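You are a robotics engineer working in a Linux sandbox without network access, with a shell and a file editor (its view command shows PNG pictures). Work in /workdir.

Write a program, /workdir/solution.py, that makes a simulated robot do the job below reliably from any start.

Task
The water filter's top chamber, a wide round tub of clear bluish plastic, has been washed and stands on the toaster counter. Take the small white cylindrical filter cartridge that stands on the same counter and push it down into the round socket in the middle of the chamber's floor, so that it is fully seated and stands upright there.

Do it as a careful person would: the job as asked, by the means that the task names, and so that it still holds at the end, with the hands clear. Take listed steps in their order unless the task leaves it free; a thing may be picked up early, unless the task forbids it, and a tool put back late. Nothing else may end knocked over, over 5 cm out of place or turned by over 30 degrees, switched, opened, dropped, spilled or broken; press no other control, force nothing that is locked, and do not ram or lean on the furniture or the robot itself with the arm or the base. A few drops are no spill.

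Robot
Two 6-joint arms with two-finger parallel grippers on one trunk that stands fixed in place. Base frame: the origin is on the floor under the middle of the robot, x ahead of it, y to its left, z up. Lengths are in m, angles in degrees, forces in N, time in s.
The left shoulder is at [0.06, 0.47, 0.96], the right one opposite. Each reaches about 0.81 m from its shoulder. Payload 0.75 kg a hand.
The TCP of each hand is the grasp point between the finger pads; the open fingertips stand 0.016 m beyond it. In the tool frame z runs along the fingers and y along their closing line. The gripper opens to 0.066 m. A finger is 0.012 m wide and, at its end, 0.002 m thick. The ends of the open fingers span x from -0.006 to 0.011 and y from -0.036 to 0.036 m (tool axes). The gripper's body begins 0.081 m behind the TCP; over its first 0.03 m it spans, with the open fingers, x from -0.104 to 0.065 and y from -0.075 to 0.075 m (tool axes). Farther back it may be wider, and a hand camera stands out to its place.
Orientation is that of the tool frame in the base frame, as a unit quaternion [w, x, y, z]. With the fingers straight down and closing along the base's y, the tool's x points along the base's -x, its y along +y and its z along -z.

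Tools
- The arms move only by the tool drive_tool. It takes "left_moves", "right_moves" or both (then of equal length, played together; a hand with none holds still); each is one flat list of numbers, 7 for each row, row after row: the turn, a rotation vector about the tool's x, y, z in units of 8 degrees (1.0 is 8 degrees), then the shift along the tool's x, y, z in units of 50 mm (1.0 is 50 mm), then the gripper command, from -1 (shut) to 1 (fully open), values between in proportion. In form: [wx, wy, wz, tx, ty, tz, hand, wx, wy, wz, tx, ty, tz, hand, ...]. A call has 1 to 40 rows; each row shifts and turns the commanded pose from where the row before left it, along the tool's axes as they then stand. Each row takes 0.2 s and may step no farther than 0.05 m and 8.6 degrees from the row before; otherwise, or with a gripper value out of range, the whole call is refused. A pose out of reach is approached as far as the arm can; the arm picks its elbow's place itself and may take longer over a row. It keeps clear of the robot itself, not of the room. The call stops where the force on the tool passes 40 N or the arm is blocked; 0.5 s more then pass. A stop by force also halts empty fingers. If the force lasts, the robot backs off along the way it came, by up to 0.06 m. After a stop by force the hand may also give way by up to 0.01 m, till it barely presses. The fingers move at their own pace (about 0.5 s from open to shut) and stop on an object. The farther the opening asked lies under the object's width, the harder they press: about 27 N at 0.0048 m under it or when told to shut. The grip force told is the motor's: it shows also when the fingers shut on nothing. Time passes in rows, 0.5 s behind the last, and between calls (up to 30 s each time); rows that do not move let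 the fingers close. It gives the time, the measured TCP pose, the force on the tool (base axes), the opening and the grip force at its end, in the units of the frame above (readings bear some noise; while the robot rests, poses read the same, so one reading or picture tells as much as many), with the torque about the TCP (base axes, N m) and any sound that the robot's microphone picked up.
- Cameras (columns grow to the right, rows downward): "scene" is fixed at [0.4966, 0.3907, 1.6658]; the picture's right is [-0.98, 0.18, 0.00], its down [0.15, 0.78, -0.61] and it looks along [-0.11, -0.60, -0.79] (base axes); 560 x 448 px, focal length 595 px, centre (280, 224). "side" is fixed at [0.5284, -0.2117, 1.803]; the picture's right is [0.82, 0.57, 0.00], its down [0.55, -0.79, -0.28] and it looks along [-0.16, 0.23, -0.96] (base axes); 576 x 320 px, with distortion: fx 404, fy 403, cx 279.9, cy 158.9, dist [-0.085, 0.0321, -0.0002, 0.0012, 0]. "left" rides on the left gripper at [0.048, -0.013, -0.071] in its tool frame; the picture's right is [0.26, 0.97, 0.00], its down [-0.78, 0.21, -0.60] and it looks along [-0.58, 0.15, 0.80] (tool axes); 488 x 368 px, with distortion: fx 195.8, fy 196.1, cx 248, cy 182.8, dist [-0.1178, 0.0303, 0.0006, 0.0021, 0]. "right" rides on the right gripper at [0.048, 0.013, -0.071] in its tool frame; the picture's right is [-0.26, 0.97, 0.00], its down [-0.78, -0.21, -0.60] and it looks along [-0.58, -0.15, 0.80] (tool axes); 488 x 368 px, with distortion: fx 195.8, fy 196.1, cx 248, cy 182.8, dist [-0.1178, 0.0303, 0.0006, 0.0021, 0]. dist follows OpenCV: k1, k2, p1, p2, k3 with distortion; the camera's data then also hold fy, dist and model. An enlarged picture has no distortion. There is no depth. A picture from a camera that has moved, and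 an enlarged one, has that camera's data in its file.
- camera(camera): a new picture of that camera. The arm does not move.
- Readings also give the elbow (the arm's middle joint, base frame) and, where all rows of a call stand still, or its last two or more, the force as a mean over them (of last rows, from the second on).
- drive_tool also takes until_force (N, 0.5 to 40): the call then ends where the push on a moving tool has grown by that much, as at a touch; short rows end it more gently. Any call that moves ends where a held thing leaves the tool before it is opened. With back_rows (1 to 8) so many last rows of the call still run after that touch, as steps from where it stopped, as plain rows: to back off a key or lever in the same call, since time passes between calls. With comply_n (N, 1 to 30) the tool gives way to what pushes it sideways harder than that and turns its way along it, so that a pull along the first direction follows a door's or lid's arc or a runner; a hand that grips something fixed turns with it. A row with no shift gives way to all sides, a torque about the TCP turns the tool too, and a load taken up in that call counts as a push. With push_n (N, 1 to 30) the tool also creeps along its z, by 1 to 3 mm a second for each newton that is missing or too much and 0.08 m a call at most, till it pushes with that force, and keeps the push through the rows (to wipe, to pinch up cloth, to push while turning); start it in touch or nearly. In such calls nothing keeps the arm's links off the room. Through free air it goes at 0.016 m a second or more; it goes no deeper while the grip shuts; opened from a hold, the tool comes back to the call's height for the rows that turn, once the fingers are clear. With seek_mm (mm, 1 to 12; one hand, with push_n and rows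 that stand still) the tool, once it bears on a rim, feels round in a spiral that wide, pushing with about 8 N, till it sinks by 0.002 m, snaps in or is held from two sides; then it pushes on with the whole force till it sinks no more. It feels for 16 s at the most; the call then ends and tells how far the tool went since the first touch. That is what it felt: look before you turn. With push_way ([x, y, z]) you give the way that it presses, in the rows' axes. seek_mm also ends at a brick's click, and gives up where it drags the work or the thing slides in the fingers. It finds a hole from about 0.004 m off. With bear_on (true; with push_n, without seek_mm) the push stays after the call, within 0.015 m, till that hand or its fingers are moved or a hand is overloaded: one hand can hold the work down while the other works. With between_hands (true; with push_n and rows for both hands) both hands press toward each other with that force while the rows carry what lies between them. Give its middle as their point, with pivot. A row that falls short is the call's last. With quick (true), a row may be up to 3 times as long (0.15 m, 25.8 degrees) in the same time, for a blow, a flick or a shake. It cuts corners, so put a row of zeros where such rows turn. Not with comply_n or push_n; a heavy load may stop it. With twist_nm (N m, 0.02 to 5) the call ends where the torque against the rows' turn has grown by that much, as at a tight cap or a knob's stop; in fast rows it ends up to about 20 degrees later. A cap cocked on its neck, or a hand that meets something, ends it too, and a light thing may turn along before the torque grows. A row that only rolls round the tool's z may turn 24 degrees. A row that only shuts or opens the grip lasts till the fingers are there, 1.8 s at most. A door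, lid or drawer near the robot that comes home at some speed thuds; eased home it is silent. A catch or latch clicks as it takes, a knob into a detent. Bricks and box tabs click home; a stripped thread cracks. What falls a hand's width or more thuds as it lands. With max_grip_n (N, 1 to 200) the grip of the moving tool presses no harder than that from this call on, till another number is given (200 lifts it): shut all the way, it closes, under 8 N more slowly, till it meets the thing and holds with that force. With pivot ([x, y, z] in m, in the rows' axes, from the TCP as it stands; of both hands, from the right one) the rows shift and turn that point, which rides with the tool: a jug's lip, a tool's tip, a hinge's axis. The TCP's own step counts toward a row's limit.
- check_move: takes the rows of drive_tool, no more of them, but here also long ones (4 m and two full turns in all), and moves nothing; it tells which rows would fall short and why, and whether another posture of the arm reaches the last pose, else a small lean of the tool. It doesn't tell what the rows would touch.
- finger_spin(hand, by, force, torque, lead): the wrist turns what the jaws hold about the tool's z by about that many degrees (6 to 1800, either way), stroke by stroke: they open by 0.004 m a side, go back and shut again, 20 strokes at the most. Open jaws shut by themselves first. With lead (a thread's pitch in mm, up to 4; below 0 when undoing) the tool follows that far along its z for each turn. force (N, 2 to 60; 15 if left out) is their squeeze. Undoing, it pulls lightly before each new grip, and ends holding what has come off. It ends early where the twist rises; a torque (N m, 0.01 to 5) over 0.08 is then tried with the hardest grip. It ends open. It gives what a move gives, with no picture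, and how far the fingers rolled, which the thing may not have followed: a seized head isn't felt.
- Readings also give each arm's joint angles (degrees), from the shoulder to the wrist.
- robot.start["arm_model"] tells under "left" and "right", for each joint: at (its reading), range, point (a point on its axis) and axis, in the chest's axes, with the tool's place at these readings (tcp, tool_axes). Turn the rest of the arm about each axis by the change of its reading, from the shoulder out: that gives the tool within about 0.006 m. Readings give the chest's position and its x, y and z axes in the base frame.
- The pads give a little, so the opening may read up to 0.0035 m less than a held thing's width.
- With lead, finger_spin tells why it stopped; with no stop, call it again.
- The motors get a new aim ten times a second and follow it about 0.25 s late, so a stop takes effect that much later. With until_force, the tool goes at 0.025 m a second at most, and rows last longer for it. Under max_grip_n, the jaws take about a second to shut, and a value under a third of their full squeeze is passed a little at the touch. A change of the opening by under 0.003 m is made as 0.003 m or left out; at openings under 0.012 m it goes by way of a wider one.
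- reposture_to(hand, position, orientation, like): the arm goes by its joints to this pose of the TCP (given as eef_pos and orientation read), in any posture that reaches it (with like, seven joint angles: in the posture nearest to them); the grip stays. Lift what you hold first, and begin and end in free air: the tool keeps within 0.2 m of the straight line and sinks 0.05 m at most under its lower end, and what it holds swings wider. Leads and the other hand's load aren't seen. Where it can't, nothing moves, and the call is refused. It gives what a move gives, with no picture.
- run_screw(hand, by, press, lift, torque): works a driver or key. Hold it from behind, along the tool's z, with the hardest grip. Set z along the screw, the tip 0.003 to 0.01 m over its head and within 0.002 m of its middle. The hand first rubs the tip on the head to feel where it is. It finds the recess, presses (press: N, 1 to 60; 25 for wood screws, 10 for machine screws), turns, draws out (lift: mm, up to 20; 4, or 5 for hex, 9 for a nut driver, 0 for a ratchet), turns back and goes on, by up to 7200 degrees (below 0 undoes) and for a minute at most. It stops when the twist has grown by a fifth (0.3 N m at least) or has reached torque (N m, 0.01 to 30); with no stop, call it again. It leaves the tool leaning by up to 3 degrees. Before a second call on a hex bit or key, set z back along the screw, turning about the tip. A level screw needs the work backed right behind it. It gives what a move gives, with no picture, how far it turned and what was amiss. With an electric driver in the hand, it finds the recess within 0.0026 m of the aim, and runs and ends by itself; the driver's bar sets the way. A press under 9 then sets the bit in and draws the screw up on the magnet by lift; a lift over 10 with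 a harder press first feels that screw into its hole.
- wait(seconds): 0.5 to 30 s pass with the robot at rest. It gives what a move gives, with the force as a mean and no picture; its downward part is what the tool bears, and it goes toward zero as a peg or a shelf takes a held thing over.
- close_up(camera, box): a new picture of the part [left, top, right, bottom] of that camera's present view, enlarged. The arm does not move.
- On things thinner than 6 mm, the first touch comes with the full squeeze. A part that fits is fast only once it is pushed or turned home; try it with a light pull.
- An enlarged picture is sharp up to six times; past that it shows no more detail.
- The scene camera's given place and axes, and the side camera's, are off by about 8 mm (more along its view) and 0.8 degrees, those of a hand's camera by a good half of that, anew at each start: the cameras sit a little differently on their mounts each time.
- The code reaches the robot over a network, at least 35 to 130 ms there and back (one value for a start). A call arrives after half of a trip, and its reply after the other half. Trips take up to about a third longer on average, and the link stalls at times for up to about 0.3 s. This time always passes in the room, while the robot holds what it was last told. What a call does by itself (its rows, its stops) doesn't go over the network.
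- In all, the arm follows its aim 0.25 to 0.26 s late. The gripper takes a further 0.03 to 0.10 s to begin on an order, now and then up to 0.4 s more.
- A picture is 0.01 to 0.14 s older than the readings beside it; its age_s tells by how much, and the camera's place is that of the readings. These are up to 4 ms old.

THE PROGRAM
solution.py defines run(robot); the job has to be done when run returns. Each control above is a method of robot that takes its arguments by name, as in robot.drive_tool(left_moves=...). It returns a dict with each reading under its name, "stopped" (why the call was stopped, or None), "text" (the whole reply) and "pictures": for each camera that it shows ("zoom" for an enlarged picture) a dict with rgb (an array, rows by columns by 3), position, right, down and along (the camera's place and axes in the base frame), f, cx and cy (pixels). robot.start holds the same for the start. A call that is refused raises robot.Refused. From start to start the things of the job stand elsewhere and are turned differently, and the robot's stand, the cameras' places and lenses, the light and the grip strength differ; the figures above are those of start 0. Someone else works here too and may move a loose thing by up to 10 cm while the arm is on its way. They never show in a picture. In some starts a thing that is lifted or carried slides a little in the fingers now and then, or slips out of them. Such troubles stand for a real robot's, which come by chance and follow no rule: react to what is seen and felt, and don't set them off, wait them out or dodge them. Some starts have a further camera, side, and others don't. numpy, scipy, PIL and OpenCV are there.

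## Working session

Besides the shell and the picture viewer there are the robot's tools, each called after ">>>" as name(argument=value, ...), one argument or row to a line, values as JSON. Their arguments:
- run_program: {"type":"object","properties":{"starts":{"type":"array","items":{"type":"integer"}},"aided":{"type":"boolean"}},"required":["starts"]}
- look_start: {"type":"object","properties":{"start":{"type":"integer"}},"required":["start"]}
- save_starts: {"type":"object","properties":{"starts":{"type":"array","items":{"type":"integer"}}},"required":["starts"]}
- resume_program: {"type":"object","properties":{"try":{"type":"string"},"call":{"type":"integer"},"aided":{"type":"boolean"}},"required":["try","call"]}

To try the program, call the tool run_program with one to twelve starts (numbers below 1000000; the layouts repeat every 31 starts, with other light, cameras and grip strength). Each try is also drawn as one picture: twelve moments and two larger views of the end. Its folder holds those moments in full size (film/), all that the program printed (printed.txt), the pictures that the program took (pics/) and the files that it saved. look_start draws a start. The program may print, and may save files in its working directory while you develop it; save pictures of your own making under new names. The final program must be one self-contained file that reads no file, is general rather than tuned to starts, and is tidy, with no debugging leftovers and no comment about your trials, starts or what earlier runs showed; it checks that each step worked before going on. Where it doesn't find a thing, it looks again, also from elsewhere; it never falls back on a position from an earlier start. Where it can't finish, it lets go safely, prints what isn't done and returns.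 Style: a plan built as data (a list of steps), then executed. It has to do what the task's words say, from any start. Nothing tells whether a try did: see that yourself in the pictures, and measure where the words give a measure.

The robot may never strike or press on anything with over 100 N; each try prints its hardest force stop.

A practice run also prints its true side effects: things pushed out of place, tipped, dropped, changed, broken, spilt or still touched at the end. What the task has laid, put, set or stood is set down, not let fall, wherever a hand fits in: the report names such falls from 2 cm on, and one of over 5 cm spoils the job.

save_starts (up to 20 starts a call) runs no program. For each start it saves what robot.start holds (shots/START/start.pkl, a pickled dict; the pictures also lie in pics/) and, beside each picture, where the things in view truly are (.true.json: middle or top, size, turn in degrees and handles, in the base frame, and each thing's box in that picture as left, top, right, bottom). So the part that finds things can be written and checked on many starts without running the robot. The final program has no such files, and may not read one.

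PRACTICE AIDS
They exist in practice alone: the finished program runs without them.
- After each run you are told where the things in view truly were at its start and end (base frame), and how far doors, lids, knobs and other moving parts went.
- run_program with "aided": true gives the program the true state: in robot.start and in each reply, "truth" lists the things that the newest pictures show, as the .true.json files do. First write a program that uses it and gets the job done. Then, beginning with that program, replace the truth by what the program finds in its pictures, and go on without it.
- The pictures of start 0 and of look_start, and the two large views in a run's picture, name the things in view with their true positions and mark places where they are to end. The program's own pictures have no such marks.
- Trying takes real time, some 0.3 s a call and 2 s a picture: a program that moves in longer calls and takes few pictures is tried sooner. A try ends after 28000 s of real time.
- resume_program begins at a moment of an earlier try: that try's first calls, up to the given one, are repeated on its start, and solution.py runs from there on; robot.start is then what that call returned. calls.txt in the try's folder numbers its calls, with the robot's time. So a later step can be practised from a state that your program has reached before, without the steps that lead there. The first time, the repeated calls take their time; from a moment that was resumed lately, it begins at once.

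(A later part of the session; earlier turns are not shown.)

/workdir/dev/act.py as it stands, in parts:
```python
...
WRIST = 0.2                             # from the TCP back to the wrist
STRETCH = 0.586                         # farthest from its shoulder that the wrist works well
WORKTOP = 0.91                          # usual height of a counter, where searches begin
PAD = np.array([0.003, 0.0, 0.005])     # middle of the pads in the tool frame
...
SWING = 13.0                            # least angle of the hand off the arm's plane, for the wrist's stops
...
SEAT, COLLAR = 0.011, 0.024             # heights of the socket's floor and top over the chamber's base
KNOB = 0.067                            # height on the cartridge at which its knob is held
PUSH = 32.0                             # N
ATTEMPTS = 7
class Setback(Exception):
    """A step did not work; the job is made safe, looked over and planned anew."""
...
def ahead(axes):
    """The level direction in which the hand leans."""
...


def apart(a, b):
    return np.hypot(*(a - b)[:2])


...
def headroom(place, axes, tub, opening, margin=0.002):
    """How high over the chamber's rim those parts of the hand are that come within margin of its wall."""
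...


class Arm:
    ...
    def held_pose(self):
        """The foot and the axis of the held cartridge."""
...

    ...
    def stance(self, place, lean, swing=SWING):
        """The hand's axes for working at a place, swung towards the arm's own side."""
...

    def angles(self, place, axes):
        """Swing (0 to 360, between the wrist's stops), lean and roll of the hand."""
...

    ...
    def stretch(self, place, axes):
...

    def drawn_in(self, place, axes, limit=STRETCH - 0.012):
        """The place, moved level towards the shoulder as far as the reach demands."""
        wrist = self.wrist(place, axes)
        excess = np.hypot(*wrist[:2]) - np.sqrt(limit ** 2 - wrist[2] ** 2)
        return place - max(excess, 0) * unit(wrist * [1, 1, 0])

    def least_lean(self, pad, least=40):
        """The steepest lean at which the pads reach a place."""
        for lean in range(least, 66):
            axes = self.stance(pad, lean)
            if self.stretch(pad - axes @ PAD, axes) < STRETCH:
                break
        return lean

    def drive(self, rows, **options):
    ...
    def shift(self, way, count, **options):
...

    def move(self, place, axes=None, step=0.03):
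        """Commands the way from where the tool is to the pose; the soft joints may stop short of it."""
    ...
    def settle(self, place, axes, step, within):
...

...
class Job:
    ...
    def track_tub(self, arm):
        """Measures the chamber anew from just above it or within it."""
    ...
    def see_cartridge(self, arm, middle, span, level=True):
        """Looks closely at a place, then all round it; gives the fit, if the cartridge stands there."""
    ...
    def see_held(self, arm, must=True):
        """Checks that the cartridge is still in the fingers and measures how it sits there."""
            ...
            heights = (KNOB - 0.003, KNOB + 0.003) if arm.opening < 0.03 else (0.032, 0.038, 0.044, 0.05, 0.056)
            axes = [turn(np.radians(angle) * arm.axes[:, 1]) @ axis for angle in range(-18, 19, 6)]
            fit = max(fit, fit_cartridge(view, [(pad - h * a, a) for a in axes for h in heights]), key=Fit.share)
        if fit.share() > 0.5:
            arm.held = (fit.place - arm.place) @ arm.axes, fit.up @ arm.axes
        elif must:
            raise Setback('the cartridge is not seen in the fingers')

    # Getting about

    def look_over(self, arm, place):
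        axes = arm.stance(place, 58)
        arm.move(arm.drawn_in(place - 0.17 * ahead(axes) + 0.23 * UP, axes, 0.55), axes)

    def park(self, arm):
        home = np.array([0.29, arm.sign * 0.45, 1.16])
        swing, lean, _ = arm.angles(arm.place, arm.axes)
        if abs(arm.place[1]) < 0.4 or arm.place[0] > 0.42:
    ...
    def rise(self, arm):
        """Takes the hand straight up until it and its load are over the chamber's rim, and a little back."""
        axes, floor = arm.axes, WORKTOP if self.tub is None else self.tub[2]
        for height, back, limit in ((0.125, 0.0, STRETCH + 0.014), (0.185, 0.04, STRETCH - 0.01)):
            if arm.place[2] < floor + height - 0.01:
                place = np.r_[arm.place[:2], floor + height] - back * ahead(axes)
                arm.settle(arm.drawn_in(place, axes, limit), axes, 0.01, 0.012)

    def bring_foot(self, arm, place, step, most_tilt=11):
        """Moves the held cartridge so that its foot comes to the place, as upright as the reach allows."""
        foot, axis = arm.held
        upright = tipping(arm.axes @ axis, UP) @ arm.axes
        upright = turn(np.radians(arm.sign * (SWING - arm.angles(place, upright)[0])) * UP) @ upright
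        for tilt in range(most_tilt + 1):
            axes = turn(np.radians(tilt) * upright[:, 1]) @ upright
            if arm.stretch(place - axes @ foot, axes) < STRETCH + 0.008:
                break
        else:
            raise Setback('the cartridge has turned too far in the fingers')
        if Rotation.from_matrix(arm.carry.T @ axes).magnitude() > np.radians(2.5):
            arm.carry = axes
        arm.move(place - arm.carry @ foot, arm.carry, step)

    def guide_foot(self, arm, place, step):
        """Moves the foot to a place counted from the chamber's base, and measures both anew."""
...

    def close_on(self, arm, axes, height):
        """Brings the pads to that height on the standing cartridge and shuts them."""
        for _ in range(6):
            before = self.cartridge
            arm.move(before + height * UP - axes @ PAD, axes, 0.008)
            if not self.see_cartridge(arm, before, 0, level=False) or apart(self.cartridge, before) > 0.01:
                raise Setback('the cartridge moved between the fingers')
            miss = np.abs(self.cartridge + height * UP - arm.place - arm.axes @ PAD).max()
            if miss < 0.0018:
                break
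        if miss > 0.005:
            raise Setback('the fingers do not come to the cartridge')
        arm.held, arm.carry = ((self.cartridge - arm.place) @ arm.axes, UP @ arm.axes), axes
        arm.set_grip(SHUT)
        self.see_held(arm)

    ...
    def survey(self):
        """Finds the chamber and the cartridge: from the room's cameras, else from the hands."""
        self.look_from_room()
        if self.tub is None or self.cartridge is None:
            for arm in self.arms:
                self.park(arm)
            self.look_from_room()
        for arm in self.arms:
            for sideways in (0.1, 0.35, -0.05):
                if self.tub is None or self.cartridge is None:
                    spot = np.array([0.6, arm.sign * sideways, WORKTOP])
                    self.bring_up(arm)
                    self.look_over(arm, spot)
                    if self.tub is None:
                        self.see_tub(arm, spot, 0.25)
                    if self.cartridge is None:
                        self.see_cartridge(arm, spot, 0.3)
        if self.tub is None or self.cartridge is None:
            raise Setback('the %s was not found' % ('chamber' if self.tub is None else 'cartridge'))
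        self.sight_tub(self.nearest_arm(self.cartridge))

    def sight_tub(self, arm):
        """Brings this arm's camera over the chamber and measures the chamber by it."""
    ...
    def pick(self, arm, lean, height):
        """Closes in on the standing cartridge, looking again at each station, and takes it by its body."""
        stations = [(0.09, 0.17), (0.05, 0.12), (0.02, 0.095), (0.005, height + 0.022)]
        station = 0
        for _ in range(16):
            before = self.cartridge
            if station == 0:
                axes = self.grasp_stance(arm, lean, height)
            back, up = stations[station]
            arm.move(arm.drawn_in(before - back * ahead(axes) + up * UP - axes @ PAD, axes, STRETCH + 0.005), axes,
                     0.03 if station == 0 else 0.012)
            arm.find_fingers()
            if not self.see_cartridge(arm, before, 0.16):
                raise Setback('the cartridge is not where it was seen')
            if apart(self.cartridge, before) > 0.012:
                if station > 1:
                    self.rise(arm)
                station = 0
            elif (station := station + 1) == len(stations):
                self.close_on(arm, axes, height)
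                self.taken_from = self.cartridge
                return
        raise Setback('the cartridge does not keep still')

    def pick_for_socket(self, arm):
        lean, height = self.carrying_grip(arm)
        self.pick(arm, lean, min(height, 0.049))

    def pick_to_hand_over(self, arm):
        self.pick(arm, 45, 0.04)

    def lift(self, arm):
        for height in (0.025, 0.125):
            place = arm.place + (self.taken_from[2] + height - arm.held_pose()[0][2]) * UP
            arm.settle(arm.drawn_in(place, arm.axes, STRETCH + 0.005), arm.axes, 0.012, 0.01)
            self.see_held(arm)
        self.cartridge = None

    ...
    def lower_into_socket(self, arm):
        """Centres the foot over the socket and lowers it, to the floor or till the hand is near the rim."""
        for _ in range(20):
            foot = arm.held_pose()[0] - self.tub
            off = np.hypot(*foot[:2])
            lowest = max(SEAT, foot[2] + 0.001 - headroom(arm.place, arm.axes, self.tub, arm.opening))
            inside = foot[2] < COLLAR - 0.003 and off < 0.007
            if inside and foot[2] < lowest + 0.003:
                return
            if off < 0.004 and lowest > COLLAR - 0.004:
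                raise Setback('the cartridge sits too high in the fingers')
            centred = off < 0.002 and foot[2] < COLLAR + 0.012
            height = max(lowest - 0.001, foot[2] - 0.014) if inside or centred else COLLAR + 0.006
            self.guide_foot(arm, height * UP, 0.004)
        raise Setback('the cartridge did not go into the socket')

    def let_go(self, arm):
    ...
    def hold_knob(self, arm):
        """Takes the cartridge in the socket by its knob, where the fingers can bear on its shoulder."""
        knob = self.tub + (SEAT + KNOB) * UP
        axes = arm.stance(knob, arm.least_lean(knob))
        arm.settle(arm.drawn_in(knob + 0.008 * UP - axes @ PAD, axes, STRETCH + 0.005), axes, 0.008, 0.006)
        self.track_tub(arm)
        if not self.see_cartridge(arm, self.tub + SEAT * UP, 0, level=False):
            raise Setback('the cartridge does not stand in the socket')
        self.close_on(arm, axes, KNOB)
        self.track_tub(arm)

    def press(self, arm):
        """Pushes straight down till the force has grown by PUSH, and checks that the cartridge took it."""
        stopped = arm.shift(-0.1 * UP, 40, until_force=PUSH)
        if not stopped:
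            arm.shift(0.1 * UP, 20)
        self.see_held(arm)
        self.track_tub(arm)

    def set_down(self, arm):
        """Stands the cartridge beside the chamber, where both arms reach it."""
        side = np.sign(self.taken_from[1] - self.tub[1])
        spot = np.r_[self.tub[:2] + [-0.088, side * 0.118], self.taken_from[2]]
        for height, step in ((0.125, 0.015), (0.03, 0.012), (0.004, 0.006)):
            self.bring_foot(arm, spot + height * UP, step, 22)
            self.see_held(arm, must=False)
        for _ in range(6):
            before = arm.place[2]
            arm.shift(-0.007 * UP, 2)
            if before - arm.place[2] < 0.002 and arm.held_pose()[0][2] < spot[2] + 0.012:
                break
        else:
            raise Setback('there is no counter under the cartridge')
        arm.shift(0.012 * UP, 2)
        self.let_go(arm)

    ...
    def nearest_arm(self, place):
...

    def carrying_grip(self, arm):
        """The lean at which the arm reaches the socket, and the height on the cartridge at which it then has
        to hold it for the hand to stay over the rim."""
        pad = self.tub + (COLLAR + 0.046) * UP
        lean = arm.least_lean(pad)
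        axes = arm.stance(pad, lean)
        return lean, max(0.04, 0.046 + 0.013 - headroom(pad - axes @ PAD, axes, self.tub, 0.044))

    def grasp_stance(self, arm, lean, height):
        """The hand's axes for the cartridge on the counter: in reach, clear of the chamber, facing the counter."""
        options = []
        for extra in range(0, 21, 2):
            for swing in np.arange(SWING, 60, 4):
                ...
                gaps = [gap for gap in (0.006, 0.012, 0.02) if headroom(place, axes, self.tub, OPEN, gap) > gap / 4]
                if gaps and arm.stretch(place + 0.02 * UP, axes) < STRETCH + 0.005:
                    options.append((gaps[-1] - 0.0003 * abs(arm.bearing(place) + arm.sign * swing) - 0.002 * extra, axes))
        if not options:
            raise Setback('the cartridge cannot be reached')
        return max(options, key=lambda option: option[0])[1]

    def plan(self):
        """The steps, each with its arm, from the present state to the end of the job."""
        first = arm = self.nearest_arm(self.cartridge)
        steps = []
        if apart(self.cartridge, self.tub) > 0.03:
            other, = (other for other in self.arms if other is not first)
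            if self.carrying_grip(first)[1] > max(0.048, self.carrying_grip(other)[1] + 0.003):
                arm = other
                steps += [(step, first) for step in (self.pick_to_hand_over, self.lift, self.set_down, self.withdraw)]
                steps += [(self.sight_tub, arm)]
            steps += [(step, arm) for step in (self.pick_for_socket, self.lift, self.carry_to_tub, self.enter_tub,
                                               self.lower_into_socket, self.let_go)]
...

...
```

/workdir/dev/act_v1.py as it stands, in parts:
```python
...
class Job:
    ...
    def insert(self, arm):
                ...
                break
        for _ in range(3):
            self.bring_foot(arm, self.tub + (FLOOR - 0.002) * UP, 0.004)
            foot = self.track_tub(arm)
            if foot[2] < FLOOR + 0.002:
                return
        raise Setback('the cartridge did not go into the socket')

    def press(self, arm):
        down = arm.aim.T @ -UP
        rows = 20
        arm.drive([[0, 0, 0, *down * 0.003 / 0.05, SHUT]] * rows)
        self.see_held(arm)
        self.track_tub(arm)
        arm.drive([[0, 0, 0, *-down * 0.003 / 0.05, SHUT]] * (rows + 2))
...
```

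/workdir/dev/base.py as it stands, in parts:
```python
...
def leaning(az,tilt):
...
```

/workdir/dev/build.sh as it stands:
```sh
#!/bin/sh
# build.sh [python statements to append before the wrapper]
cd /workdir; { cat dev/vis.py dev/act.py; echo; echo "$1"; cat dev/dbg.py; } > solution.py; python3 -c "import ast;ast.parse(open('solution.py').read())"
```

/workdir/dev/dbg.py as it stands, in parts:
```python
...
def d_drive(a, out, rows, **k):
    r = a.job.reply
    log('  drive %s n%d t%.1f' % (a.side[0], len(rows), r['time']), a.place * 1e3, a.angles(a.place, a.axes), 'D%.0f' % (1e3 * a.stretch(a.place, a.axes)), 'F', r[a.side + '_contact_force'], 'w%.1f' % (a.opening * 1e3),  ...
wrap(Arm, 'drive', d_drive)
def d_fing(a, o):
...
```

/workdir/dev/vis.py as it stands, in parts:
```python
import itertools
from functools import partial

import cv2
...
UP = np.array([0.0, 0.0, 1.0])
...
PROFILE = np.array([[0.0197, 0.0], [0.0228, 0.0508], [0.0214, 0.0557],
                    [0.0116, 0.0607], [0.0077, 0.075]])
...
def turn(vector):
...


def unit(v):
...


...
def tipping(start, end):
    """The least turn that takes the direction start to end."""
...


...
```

```bash
cd /workdir; cp dev/act.py dev/act_v2.py; python3 - <<'E'
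s=open('dev/act.py').read()
def rep(a,b,n=1):
    global s
    assert s.count(a)==n,(a,s.count(a))
    s=s.replace(a,b)
rep("STRETCH = 0.586 ","STRETCH = 0.577 ")
rep('''    def drawn_in(self, place, axes, limit=STRETCH - 0.012):
        """The place, moved level towards the shoulder as far as the reach demands."""
        wrist = self.wrist(place, axes)
        excess = np.hypot(*wrist[:2]) - np.sqrt(limit ** 2 - wrist[2] ** 2)
        return place - max(excess, 0) * unit(wrist * [1, 1, 0])

    def least_lean(self, pad, least=40):
        """The steepest lean at which the pads reach a place."""
        for lean in range(least, 66):
            axes = self.stance(pad, lean)
            if self.stretch(pad - axes @ PAD, axes) < STRETCH:
                break
        return lean
''','''    def drawn_in(self, place, axes):
        """The place, moved level towards the shoulder till it is in easy reach."""
        wrist = self.wrist(place, axes)
        excess = np.hypot(*wrist[:2]) - np.sqrt(EASY_STRETCH ** 2 - wrist[2] ** 2)
        return place - max(excess, 0) * unit(wrist * [1, 1, 0])

    def leaned(self, place, axes):
        """The axes, leaning as much farther as the reach demands."""
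        for extra in np.arange(0, 25, 0.5):
            if self.stretch(place, leaning(axes, extra)) < STRETCH:
                break
        return leaning(axes, extra)

    def least_lean(self, pad, limit=STRETCH):
        """The steepest lean at which the pads reach a place."""
        for lean in range(40, 66):
            axes = self.stance(pad, lean)
            if self.stretch(pad - axes @ PAD, axes) < limit:
                break
        return lean
''')
rep("WORKTOP = 0.91 ","EASY_STRETCH = 0.555\nWORKTOP = 0.91 ")
rep('''def apart(a, b):''','''def leaning(axes, angle):
    return turn(np.radians(angle) * axes[:, 1]) @ axes


def apart(a, b):''')
rep("+ 0.23 * UP, axes, 0.55), axes)","+ 0.23 * UP, axes), axes)")
rep('''        axes, floor = arm.axes, WORKTOP if self.tub is None else self.tub[2]
        for height, back, limit in ((0.125, 0.0, STRETCH + 0.014), (0.185, 0.04, STRETCH - 0.01)):
            if arm.place[2] < floor + height - 0.01:
                place = np.r_[arm.place[:2], floor + height] - back * ahead(axes)
                arm.settle(arm.drawn_in(place, axes, limit), axes, 0.01, 0.012)
''','''        floor = WORKTOP if self.tub is None else self.tub[2]
        for height, back in ((0.125, 0.0), (0.185, 0.04)):
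            if arm.place[2] < floor + height - 0.01:
                place = np.r_[arm.place[:2], floor + height] - back * ahead(arm.axes)
                arm.settle(place, arm.leaned(place, arm.axes), 0.01, 0.012)
''')
rep('''    def bring_foot(self, arm, place, step, most_tilt=11):
        """Moves the held cartridge so that its foot comes to the place, as upright as the reach allows."""
        foot, axis = arm.held
        upright = tipping(arm.axes @ axis, UP) @ arm.axes
        upright = turn(np.radians(arm.sign * (SWING - arm.angles(place, upright)[0])) * UP) @ upright
        for tilt in range(most_tilt + 1):
            axes = turn(np.radians(tilt) * upright[:, 1]) @ upright
            if arm.stretch(place - axes @ foot, axes) < STRETCH + 0.008:
                break
        else:
            raise Setback('the cartridge has turned too far in the fingers')
        if Rotation.from_matrix(arm.carry.T @ axes).magnitude() > np.radians(2.5):
            arm.carry = axes
        arm.move(place - arm.carry @ foot, arm.carry, step)
''','''    def bring_foot(self, arm, place, step):
        """Moves the held cartridge so that its foot comes to the place, as upright as reach and rim allow."""
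        foot, axis = arm.held
        upright = tipping(arm.axes @ axis, UP) @ arm.axes
        upright = turn(np.radians(arm.sign * (SWING - arm.angles(place, upright)[0])) * UP) @ upright
        lowest = np.r_[place[:2], self.tub[2] + COLLAR - 0.007]
        options = []
        for tilt in np.arange(-6, 35, 0.5):
            axes = leaning(upright, tilt)
            if arm.stretch(place - axes @ foot, axes) < STRETCH:
                lacking = max(0, -headroom(lowest - axes @ foot, axes, self.tub, arm.opening))
                options.append((abs(tilt) + 1000 * lacking * (apart(place, self.tub) < 0.01), axes))
        if not options:
            raise Setback('the place is out of reach')
        axes = min(options, key=lambda option: option[0])[1]
        if (Rotation.from_matrix(arm.carry.T @ axes).magnitude() > np.radians(1.5)
                or arm.stretch(place - arm.carry @ foot, arm.carry) > STRETCH + 0.002):
            arm.carry = axes
        arm.move(place - arm.carry @ foot, arm.carry, step)
''')
rep('''        for _ in range(6):
            before = self.cartridge
''','''        for within in (0.0015, 0.002, 0.002, 0.0025, 0.003, 0.004, 0.005, 0.006):
            before = self.cartridge
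''')
rep('''            miss = np.abs(self.cartridge + height * UP - arm.place - arm.axes @ PAD).max()
            if miss < 0.0018:
                break
        if miss > 0.005:
''','''            if np.abs(self.cartridge + height * UP - arm.place - arm.axes @ PAD).max() < within:
                break
        else:
''')
rep('''        self.sight_tub(self.nearest_arm(self.cartridge))
''','''        arm = self.nearest_arm(self.cartridge)
        self.sight_tub(arm)
        self.look_over(arm, self.cartridge)
        if not self.see_cartridge(arm, self.cartridge, 0.16, level=False):
            raise Setback('the cartridge is not where it was seen')
''')
rep('''            if station == 0:
                axes = self.grasp_stance(arm, lean, height)
            back, up = stations[station]
            arm.move(arm.drawn_in(before - back * ahead(axes) + up * UP - axes @ PAD, axes, STRETCH + 0.005), axes,
                     0.03 if station == 0 else 0.012)
''','''            if station == 0 and (axes := self.grasp_stance(arm, lean, height)) is None:
                raise Setback('the cartridge cannot be reached')
            back, up = stations[station]
            place = before - back * ahead(axes) + up * UP - axes @ PAD
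            arm.move(place, arm.leaned(place, axes), 0.03 if station == 0 else 0.012)
''')
rep("min(height, 0.049)","min(height, HIGHEST_GRIP)")
rep("PUSH = 32.0 ","LOWEST_GRIP, HIGHEST_GRIP = 0.04, 0.047  # heights at which its body is held\nPUSH = 32.0 ")
rep("self.pick(arm, 45, 0.04)","self.pick(arm, 45, LOWEST_GRIP)")
rep('''        for height in (0.025, 0.125):
            place = arm.place + (self.taken_from[2] + height - arm.held_pose()[0][2]) * UP
            arm.settle(arm.drawn_in(place, arm.axes, STRETCH + 0.005), arm.axes, 0.012, 0.01)
''','''        for height in (0.025, 0.125):
            place = arm.place + (self.taken_from[2] + height - arm.held_pose()[0][2]) * UP
            arm.settle(place, arm.leaned(place, arm.carry), 0.012, 0.01)
''')
rep('''        for _ in range(20):
            foot = arm.held_pose()[0] - self.tub
            off = np.hypot(*foot[:2])
            lowest = max(SEAT, foot[2] + 0.001 - headroom(arm.place, arm.axes, self.tub, arm.opening))
            inside = foot[2] < COLLAR - 0.003 and off < 0.007
            if inside and foot[2] < lowest + 0.003:
                return
            if off < 0.004 and lowest > COLLAR - 0.004:
                raise Setback('the cartridge sits too high in the fingers')
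            centred = off < 0.002 and foot[2] < COLLAR + 0.012
            height = max(lowest - 0.001, foot[2] - 0.014) if inside or centred else COLLAR + 0.006
            self.guide_foot(arm, height * UP, 0.004)
''','''        for _ in range(20):
            foot, axis = arm.held_pose()
            off, height = apart(foot, self.tub), foot[2] - self.tub[2]
            dip = PROFILE[0, 0] * np.hypot(*axis[:2])
            lowest = max(SEAT + dip, height + 0.001 - headroom(arm.place, arm.axes, self.tub, arm.opening))
            if self.in_socket(arm) and height < lowest + 0.003:
                return
            if axis[2] < np.cos(np.radians(MOST_TILT)):
                raise Setback('the cartridge has turned too far in the fingers')
            if off < 0.004 and height < COLLAR + 0.01 and lowest > COLLAR + 0.001:
                raise Setback('the cartridge sits too high in the fingers')
            free = self.in_socket(arm) or off < 0.002 and height < COLLAR + dip + 0.012
            self.guide_foot(arm, max(lowest - 0.001, height - 0.014 if free else COLLAR + dip + 0.005) * UP, 0.004)
''')
rep("PUSH = 32.0 ","MOST_TILT = 21\nPUSH = 32.0 ")
rep('''    # Getting about
''','''    def in_socket(self, arm):
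        """Whether the held cartridge's foot is within the socket's mouth."""
        foot = arm.held_pose()[0]
        off, height = apart(foot, self.tub), foot[2] - self.tub[2]
        return height < COLLAR - 0.003 and off < 0.007 or height < COLLAR + 0.001 and off < 0.0018

    # Getting about
''')
rep('''        axes = arm.stance(knob, arm.least_lean(knob))
        arm.settle(arm.drawn_in(knob + 0.008 * UP - axes @ PAD, axes, STRETCH + 0.005), axes, 0.008, 0.006)
''','''        axes = arm.stance(knob, max(arm.least_lean(knob), min(arm.least_lean(knob, EASY_STRETCH), 48)))
        place = knob + 0.008 * UP - axes @ PAD
        arm.settle(place, arm.leaned(place, axes), 0.008, 0.006)
''')
rep('''        stopped = arm.shift(-0.1 * UP, 40, until_force=PUSH)
        if not stopped:
            arm.shift(0.1 * UP, 20)
        self.see_held(arm)
        self.track_tub(arm)
''','''        for _ in range(3):
            stopped = arm.shift(-0.1 * UP, 40, until_force=PUSH)
            if not stopped:
                arm.shift(0.1 * UP, 20)
            self.see_held(arm)
            self.track_tub(arm)
            if not self.in_socket(arm):
                break
            row = re.search(r'row (\\d+)', stopped or '')
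            if not row or int(row[1]) >= 22:
                return
        raise Setback('the cartridge did not take a firm push')
''')
rep("self.bring_foot(arm, spot + height * UP, step, 22)","self.bring_foot(arm, spot + height * UP, step)")
rep("max(0.04, 0.046 + 0.013 - headroom","max(LOWEST_GRIP, 0.046 + 0.013 - headroom")
rep("pad = self.tub + (COLLAR + 0.046) * UP","pad = self.tub + (COLLAR + 0.046) * UP")
rep('''    def grasp_stance(self, arm, lean, height):''','''    def grasp_stance(self, arm, lean, height, most_extra=20):''')
rep("for extra in range(0, 21, 2):","for extra in range(0, most_extra + 1, 2):")
rep("arm.stretch(place + 0.02 * UP, axes) < STRETCH + 0.005:","arm.stretch(place + 0.005 * UP, axes) < STRETCH:")
rep('''        if not options:
            raise Setback('the cartridge cannot be reached')
        return max(options, key=lambda option: option[0])[1]
''','''        return max(options, key=lambda option: option[0])[1] if options else None
''')
rep('''            if self.carrying_grip(first)[1] > max(0.048, self.carrying_grip(other)[1] + 0.003):
                arm = other
                steps += [(step, first) for step in (self.pick_to_hand_over, self.lift, self.set_down, self.withdraw)]
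                steps += [(self.sight_tub, arm)]
''','''            if self.carrying_grip(first)[1] > max(HIGHEST_GRIP, self.carrying_grip(other)[1] + 0.003):
                arm = other
                if self.grasp_stance(arm, *self.carrying_grip(arm), most_extra=6) is None:
                    steps += [(step, first) for step in (self.pick_to_hand_over, self.lift, self.set_down, self.withdraw)]
                steps += [(self.sight_tub, arm)]
''')
rep('''                foot = arm.held_pose()[0] - self.tub
                stands = foot[2] < (COLLAR - 0.003 if np.hypot(*foot[:2]) < 0.007 else 0.008)
''','''                stands = self.in_socket(arm) or arm.held_pose()[0][2] < self.tub[2] + 0.008
''')
open('dev/act.py','w').write(s)
v=open('dev/vis.py').read()
v=v.replace("import itertools\n","import itertools\nimport re\n"); open('dev/vis.py','w').write(v)
d=open('dev/dbg.py').read()
d=d.replace("[l for l in r['text'].split('\\n') if 'sound' in l or 'hear' in l] or ''","[l for l in r['text'].split('\\n') if re.search('sound|hear|click|thud|microph', l)] or ''")
open('dev/dbg.py','w').write(d)
E
dev/build.sh; grep -n "STRETCH" dev/act.py
```

```text
5:STRETCH = 0.577                         # farthest from its shoulder that the wrist works well
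6:EASY_STRETCH = 0.555
127:        excess = np.hypot(*wrist[:2]) - np.sqrt(EASY_STRETCH ** 2 - wrist[2] ** 2)
133:            if self.stretch(place, leaning(axes, extra)) < STRETCH:
137:    def least_lean(self, pad, limit=STRETCH):
361:            if arm.stretch(place - axes @ foot, axes) < STRETCH:
368:                or arm.stretch(place - arm.carry @ foot, arm.carry) > STRETCH + 0.002):
512:        axes = arm.stance(knob, max(arm.least_lean(knob), min(arm.least_lean(knob, EASY_STRETCH), 48)))
586:                if gaps and arm.stretch(place + 0.005 * UP, axes) < STRETCH:
```

>>> run_program(
  starts=[0,5,7,9,4,6],
  aided=true,
)

```text
start 0: the program ran to its end; ended at 145 s after 124 calls; force stops 0; side effects: none; picture: runs/022_start0/film.png
truly, at the start (base frame, m): new filter cartridge middle [0.488, -0.163, 0.947], turned -91.0 degrees; filter cartridge socket top [0.56, 0.06, 0.918], turned 180.0 degrees; filter top chamber middle [0.56, 0.06, 0.955], turned 180.0 degrees
truly, at the end (base frame, m): new filter cartridge middle [0.557, 0.06, 0.955], turned -48.0 degrees; filter cartridge socket top [0.56, 0.06, 0.918], turned 180.0 degrees; microwave door middle [0.592, 0.644, 0.995], turned to 0.0 degrees (shut 0.0, open 92.0); microwave door release button middle [0.58, 0.401, 0.895], slid to -0.0 (shut 0.0, open 0.002)
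truly, parts that move: microwave popcorn button slides from 0 (shut) to 2 (open) mm: -0 at the start, -0 to -0 on the way, -0 at the end; microwave one minute button slides from 0 (shut) to 2 (open) mm: -0 at the start, -0 to -0 on the way, -0 at the end; microwave door turns from 0 (shut) to 92 (open) degrees: 0 at the start, 0 to 0 on the way, 0 at the end; microwave door release button slides from 0 (shut) to 2 (open) mm: -0 at the start, -0 to -0 on the way, -0 at the end; toaster cancel button slides from 0 (shut) to 2 (open) mm: -0 at the start, -0 to -0 on the way, -0 at the end; toaster shade dial turns from 0 (shut) to 200 (open) degrees: 100 at the start, 100 to 100 on the way, 100 at the end; cutlery drawer slides from 0 (shut) to 417 (open) mm: 0 at the start, 0 to 0 on the way, 0 at the end; microwave potato button slides from 0 (shut) to 2 (open) mm: -0 at the start, -0 to -0 on the way, -0 at the end
Done: the cartridge is pressed home and stands upright in the socket.

start 5: the program ran to its end; ended at 167 s after 145 calls; force stops 0; side effects: none; picture: runs/022_start5/film.png
truly, at the start (base frame, m): new filter cartridge middle [0.681, -0.155, 0.947], turned -147.0 degrees; filter cartridge socket top [0.66, 0.11, 0.918], turned 180.0 degrees; filter top chamber middle [0.66, 0.11, 0.955], turned 180.0 degrees
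truly, at the end (base frame, m): new filter cartridge middle [0.666, 0.112, 0.955], turned -113.0 degrees; filter cartridge socket top [0.665, 0.113, 0.918], turned -180.0 degrees
truly, parts that move: toaster cancel button slides from 0 (shut) to 2 (open) mm: -0 at the start, -0 to -0 on the way, -0 at the end; microwave two minute button slides from 0 (shut) to 2 (open) mm: -0 at the start, -0 to -0 on the way, -0 at the end; microwave three minute button slides from 0 (shut) to 2 (open) mm: -0 at the start, -0 to -0 on the way, -0 at the end; microwave five minute button slides from 0 (shut) to 2 (open) mm: -0 at the start, -0 to -0 on the way, -0 at the end; microwave four minute button slides from 0 (shut) to 2 (open) mm: -0 at the start, -0 to -0 on the way, -0 at the end; microwave six minute button slides from 0 (shut) to 2 (open) mm: -0 at the start, -0 to -0 on the way, -0 at the end; microwave plus thirty seconds button slides from 0 (shut) to 2 (open) mm: -0 at the start, -0 to -0 on the way, -0 at the end; microwave plus ten seconds button slides from 0 (shut) to 2 (open) mm: -0 at the start, -0 to -0 on the way, -0 at the end
Setback: the left arm was stopped: stopped in row 8 (left hand): the held thing left the tool; the commanded pose is now the measured one.
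Done: the cartridge is pressed home and stands upright in the socket.

start 7: the program ran to its end; ended at 418 s after 453 calls; force stops 0; side effects: filter cartridge was dropped, not set down; filter cartridge was not pressed home; picture: runs/022_start7/film.png
truly, at the start (base frame, m): new filter cartridge middle [0.569, -0.171, 0.947], turned 4.0 degrees; filter cartridge socket top [0.56, 0.01, 0.918], turned 180.0 degrees; filter top chamber middle [0.56, 0.01, 0.955], turned 180.0 degrees; microwave drink button middle [0.58, 0.325, 1.045], slid to -0.0 (shut 0.0, open 0.002)
truly, at the end (base frame, m): new filter cartridge middle [0.687, -0.163, 0.931], turned 70.0 degrees; filter cartridge socket top [0.56, 0.01, 0.918], turned 180.0 degrees; filter top chamber middle [0.56, 0.01, 0.955], turned 180.0 degrees; toaster cancel button middle [0.701, 0.166, 0.995], slid to -0.0 (shut 0.0, open 0.002); microwave drink button middle [0.58, 0.325, 1.045], slid to -0.0 (shut 0.0, open 0.002); toaster shade dial middle [0.697, 0.202, 0.96], turned to 100.0 degrees (shut 0.0, open 200.0); toaster lever middle [0.787, 0.202, 1.027], slid to -0.0 (shut 0.0, open 0.055); microwave door release button middle [0.58, 0.351, 0.895], slid to -0.0 (shut 0.0, open 0.002); toaster middle [0.825, 0.202, 1.001], turned -90.0 degrees; cutlery drawer middle [0.629, -0.048, 0.75], slid to 0.0 (shut 0.0, open 0.417)
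truly, parts that move: microwave drink button slides from 0 (shut) to 2 (open) mm: -0 at the start, -0 to -0 on the way, -0 at the end; microwave door turns from 0 (shut) to 92 (open) degrees: 0 at the start, 0 to 0 on the way, 0 at the end; microwave door release button slides from 0 (shut) to 2 (open) mm: -0 at the start, -0 to -0 on the way, -0 at the end; toaster cancel button slides from 0 (shut) to 2 (open) mm: -0 at the start, -0 to -0 on the way, -0 at the end; cutlery drawer slides from 0 (shut) to 417 (open) mm: 0 at the start, 0 to 0 on the way, 0 at the end; toaster shade dial turns from 0 (shut) to 200 (open) degrees: 100 at the start, 100 to 100 on the way, 100 at the end; microwave plus sixty seconds button slides from 0 (shut) to 2 (open) mm: -0 at the start, -0 to -0 on the way, -0 at the end; microwave start button slides from 0 (shut) to 2 (open) mm: -0 at the start, -0 to -0 on the way, -0 at the end
Setback: the right arm was stopped: stopped in row 6 (right hand): the held thing left the tool; the commanded pose is now the measured one.
Setback: the right arm was stopped: stopped in row 9 (right hand): the held thing left the tool; the commanded pose is now the measured one.
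Setback: the cartridge was not found.
Setback: the cartridge was not found.
Setback: the cartridge was not found.
Setback: the cartridge was not found.
Setback: the cartridge was not found.
Not done: the cartridge is not seated in the socket.

start 9: the program ran to its end; ended at 463 s after 527 calls; force stops 0; side effects: filter cartridge was not pressed home; picture: runs/022_start9/film.png
truly, at the start (base frame, m): new filter cartridge middle [0.588, -0.188, 0.947], turned 149.0 degrees; filter cartridge socket top [0.61, 0.01, 0.918], turned 180.0 degrees; microwave popcorn button middle [0.63, 0.377, 1.045], slid to -0.0 (shut 0.0, open 0.002); microwave one minute button middle [0.63, 0.377, 1.021], slid to -0.0 (shut 0.0, open 0.002); microwave potato button middle [0.63, 0.351, 1.045], slid to -0.0 (shut 0.0, open 0.002); microwave two minute button middle [0.63, 0.351, 1.021], slid to -0.0 (shut 0.0, open 0.002); microwave four minute button middle [0.63, 0.377, 0.998], slid to -0.0 (shut 0.0, open 0.002); microwave drink button middle [0.63, 0.325, 1.045], slid to -0.0 (shut 0.0, open 0.002); microwave five minute button middle [0.63, 0.351, 0.998], slid to -0.0 (shut 0.0, open 0.002); microwave three minute button middle [0.63, 0.325, 1.021], slid to -0.0 (shut 0.0, open 0.002); microwave plus ten seconds button middle [0.63, 0.377, 0.974], slid to -0.0 (shut 0.0, open 0.002); microwave six minute button middle [0.63, 0.325, 0.998], slid to -0.0 (shut 0.0, open 0.002); microwave plus thirty seconds button middle [0.63, 0.351, 0.974], slid to -0.0 (shut 0.0, open 0.002); microwave door middle [0.642, 0.594, 0.995], turned to 0.0 degrees (shut 0.0, open 92.0); microwave stop button middle [0.63, 0.377, 0.946], slid to -0.0 (shut 0.0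, open 0.002); microwave plus sixty seconds button middle [0.63, 0.325, 0.974], slid to -0.0 (shut 0.0, open 0.002)
truly, at the end (base frame, m): new filter cartridge middle [0.575, -0.106, 0.931], turned 154.0 degrees; filter cartridge socket top [0.61, 0.01, 0.918], turned -180.0 degrees; filter top chamber middle [0.61, 0.01, 0.955], turned -180.0 degrees; microwave drink button middle [0.63, 0.325, 1.045], slid to -0.0 (shut 0.0, open 0.002); microwave three minute button middle [0.63, 0.325, 1.021], slid to -0.0 (shut 0.0, open 0.002); toaster cancel button middle [0.751, 0.166, 0.995], slid to -0.0 (shut 0.0, open 0.002); microwave six minute button middle [0.63, 0.325, 0.998], slid to -0.0 (shut 0.0, open 0.002); microwave potato button middle [0.63, 0.351, 1.045], slid to -0.0 (shut 0.0, open 0.002); microwave plus sixty seconds button middle [0.63, 0.325, 0.974], slid to -0.0 (shut 0.0, open 0.002); microwave two minute button middle [0.63, 0.351, 1.021], slid to -0.0 (shut 0.0, open 0.002); toaster shade dial middle [0.747, 0.202, 0.96], turned to 100.0 degrees (shut 0.0, open 200.0); microwave five minute button middle [0.63, 0.351, 0.998], slid to -0.0 (shut 0.0, open 0.002); microwave start button middle [0.63, 0.325, 0.946], slid to -0.0 (shut 0.0, open 0.002); microwave popcorn button middle [0.63, 0.377, 1.045], slid to -0.0 (shut 0.0, open 0.002); microwave plus thirty seconds button middle [0.63, 0.351, 0.974], slid to -0.0 (shut 0.0, open 0.002); microwave one minute button middle [0.63, 0.377, 1.021], slid to -0.0 (shut 0.0, open 0.002)
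truly, parts that move: microwave popcorn button slides from 0 (shut) to 2 (open) mm: -0 at the start, -0 to -0 on the way, -0 at the end; microwave one minute button slides from 0 (shut) to 2 (open) mm: -0 at the start, -0 to -0 on the way, -0 at the end; microwave potato button slides from 0 (shut) to 2 (open) mm: -0 at the start, -0 to -0 on the way, -0 at the end; microwave two minute button slides from 0 (shut) to 2 (open) mm: -0 at the start, -0 to -0 on the way, -0 at the end; microwave four minute button slides from 0 (shut) to 2 (open) mm: -0 at the start, -0 to -0 on the way, -0 at the end; microwave drink button slides from 0 (shut) to 2 (open) mm: -0 at the start, -0 to -0 on the way, -0 at the end; microwave five minute button slides from 0 (shut) to 2 (open) mm: -0 at the start, -0 to -0 on the way, -0 at the end; microwave three minute button slides from 0 (shut) to 2 (open) mm: -0 at the start, -0 to -0 on the way, -0 at the end
Setback: the left arm was stopped: stopped in row 5 (left hand): the held thing left the tool; the commanded pose is now the measured one.
Setback: the cartridge was not found.
Setback: the cartridge was not found.
Setback: the cartridge was not found.
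Setback: the cartridge was not found.
Setback: the cartridge was not found.
Setback: the cartridge was not found.
Not done: the cartridge is not seated in the socket.

start 4: the program ran to its end; ended at 142 s after 136 calls; force stops 0; side effects: none; picture: runs/022_start4/film.png
truly, at the start (base frame, m): new filter cartridge middle [0.505, -0.16, 0.947], turned 70.0 degrees; filter cartridge socket top [0.56, 0.06, 0.918], turned 180.0 degrees; filter top chamber middle [0.56, 0.06, 0.955], turned 180.0 degrees
truly, at the end (base frame, m): new filter cartridge middle [0.56, 0.059, 0.955], turned 87.0 degrees; filter cartridge socket top [0.56, 0.06, 0.918], turned 180.0 degrees; microwave door middle [0.592, 0.644, 0.995], turned to 0.0 degrees (shut 0.0, open 92.0); microwave door release button middle [0.58, 0.401, 0.895], slid to -0.0 (shut 0.0, open 0.002)
truly, parts that move: microwave popcorn button slides from 0 (shut) to 2 (open) mm: -0 at the start, -0 to -0 on the way, -0 at the end; microwave one minute button slides from 0 (shut) to 2 (open) mm: -0 at the start, -0 to -0 on the way, -0 at the end; microwave four minute button slides from 0 (shut) to 2 (open) mm: -0 at the start, -0 to -0 on the way, -0 at the end; microwave plus ten seconds button slides from 0 (shut) to 2 (open) mm: -0 at the start, -0 to -0 on the way, -0 at the end; microwave stop button slides from 0 (shut) to 2 (open) mm: -0 at the start, -0 to -0 on the way, -0 at the end; microwave door turns from 0 (shut) to 92 (open) degrees: 0 at the start, 0 to 0 on the way, 0 at the end; microwave door release button slides from 0 (shut) to 2 (open) mm: -0 at the start, -0 to -0 on the way, -0 at the end; toaster cancel button slides from 0 (shut) to 2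 (open) mm: -0 at the start, -0 to -0 on the way, -0 at the end
Done: the cartridge is pressed home and stands upright in the socket.

start 6: the program ran to its end; ended at 90 s after 97 calls; force stops 0; side effects: none; picture: runs/022_start6/film.png
truly, at the start (base frame, m): new filter cartridge middle [0.486, -0.284, 0.947], turned 109.0 degrees; filter cartridge socket top [0.56, 0.01, 0.918], turned 180.0 degrees; microwave popcorn button middle [0.58, 0.377, 1.045], slid to -0.0 (shut 0.0, open 0.002); microwave one minute button middle [0.58, 0.377, 1.021], slid to -0.0 (shut 0.0, open 0.002); microwave potato button middle [0.58, 0.351, 1.045], slid to -0.0 (shut 0.0, open 0.002); microwave two minute button middle [0.58, 0.351, 1.021], slid to -0.0 (shut 0.0, open 0.002); microwave four minute button middle [0.58, 0.377, 0.998], slid to -0.0 (shut 0.0, open 0.002); microwave drink button middle [0.58, 0.325, 1.045], slid to -0.0 (shut 0.0, open 0.002); microwave five minute button middle [0.58, 0.351, 0.998], slid to -0.0 (shut 0.0, open 0.002); microwave three minute button middle [0.58, 0.325, 1.021], slid to -0.0 (shut 0.0, open 0.002); microwave plus ten seconds button middle [0.58, 0.377, 0.974], slid to -0.0 (shut 0.0, open 0.002); microwave door middle [0.592, 0.594, 0.995], turned to 0.0 degrees (shut 0.0, open 92.0); microwave six minute button middle [0.58, 0.325, 0.998], slid to -0.0 (shut 0.0, open 0.002); microwave plus thirty seconds button middle [0.58, 0.351, 0.974], slid to -0.0 (shut 0.0, open 0.002); microwave stop button middle [0.58, 0.377, 0.946], slid to -0.0 (shut 0.0, open 0.002); microwave plus sixty seconds button middle [0.58, 0.325, 0.974], slid to -0.0 (shut 0.0, open 0.002)
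truly, at the end (base frame, m): new filter cartridge middle [0.565, 0.015, 0.955], turned 139.0 degrees; filter cartridge socket top [0.563, 0.013, 0.918], turned -179.0 degrees; microwave popcorn button middle [0.58, 0.377, 1.045], slid to -0.0 (shut 0.0, open 0.002); microwave one minute button middle [0.58, 0.377, 1.021], slid to -0.0 (shut 0.0, open 0.002); microwave potato button middle [0.58, 0.351, 1.045], slid to -0.0 (shut 0.0, open 0.002); microwave two minute button middle [0.58, 0.351, 1.021], slid to -0.0 (shut 0.0, open 0.002); microwave four minute button middle [0.58, 0.377, 0.998], slid to -0.0 (shut 0.0, open 0.002); microwave drink button middle [0.58, 0.325, 1.045], slid to -0.0 (shut 0.0, open 0.002); microwave five minute button middle [0.58, 0.351, 0.998], slid to -0.0 (shut 0.0, open 0.002); microwave three minute button middle [0.58, 0.325, 1.021], slid to -0.0 (shut 0.0, open 0.002); microwave plus ten seconds button middle [0.58, 0.377, 0.974], slid to -0.0 (shut 0.0, open 0.002); microwave door middle [0.592, 0.594, 0.995], turned to 0.0 degrees (shut 0.0, open 92.0); microwave six minute button middle [0.58, 0.325, 0.998], slid to -0.0 (shut 0.0, open 0.002); microwave plus thirty seconds button middle [0.58, 0.351, 0.974], slid to -0.0 (shut 0.0, open 0.002); microwave stop button middle [0.58, 0.377, 0.946], slid to -0.0 (shut 0.0, open 0.002); microwave plus sixty seconds button middle [0.58, 0.325, 0.974], slid to -0.0 (shut 0.0, open 0.002)
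truly, parts that move: microwave popcorn button slides from 0 (shut) to 2 (open) mm: -0 at the start, -0 to -0 on the way, -0 at the end; microwave one minute button slides from 0 (shut) to 2 (open) mm: -0 at the start, -0 to -0 on the way, -0 at the end; microwave potato button slides from 0 (shut) to 2 (open) mm: -0 at the start, -0 to -0 on the way, -0 at the end; microwave two minute button slides from 0 (shut) to 2 (open) mm: -0 at the start, -0 to -0 on the way, -0 at the end; microwave four minute button slides from 0 (shut) to 2 (open) mm: -0 at the start, -0 to -0 on the way, -0 at the end; microwave drink button slides from 0 (shut) to 2 (open) mm: -0 at the start, -0 to -0 on the way, -0 at the end; microwave five minute button slides from 0 (shut) to 2 (open) mm: -0 at the start, -0 to -0 on the way, -0 at the end; microwave three minute button slides from 0 (shut) to 2 (open) mm: -0 at the start, -0 to -0 on the way, -0 at the end
Done: the cartridge is pressed home and stands upright in the socket.
```

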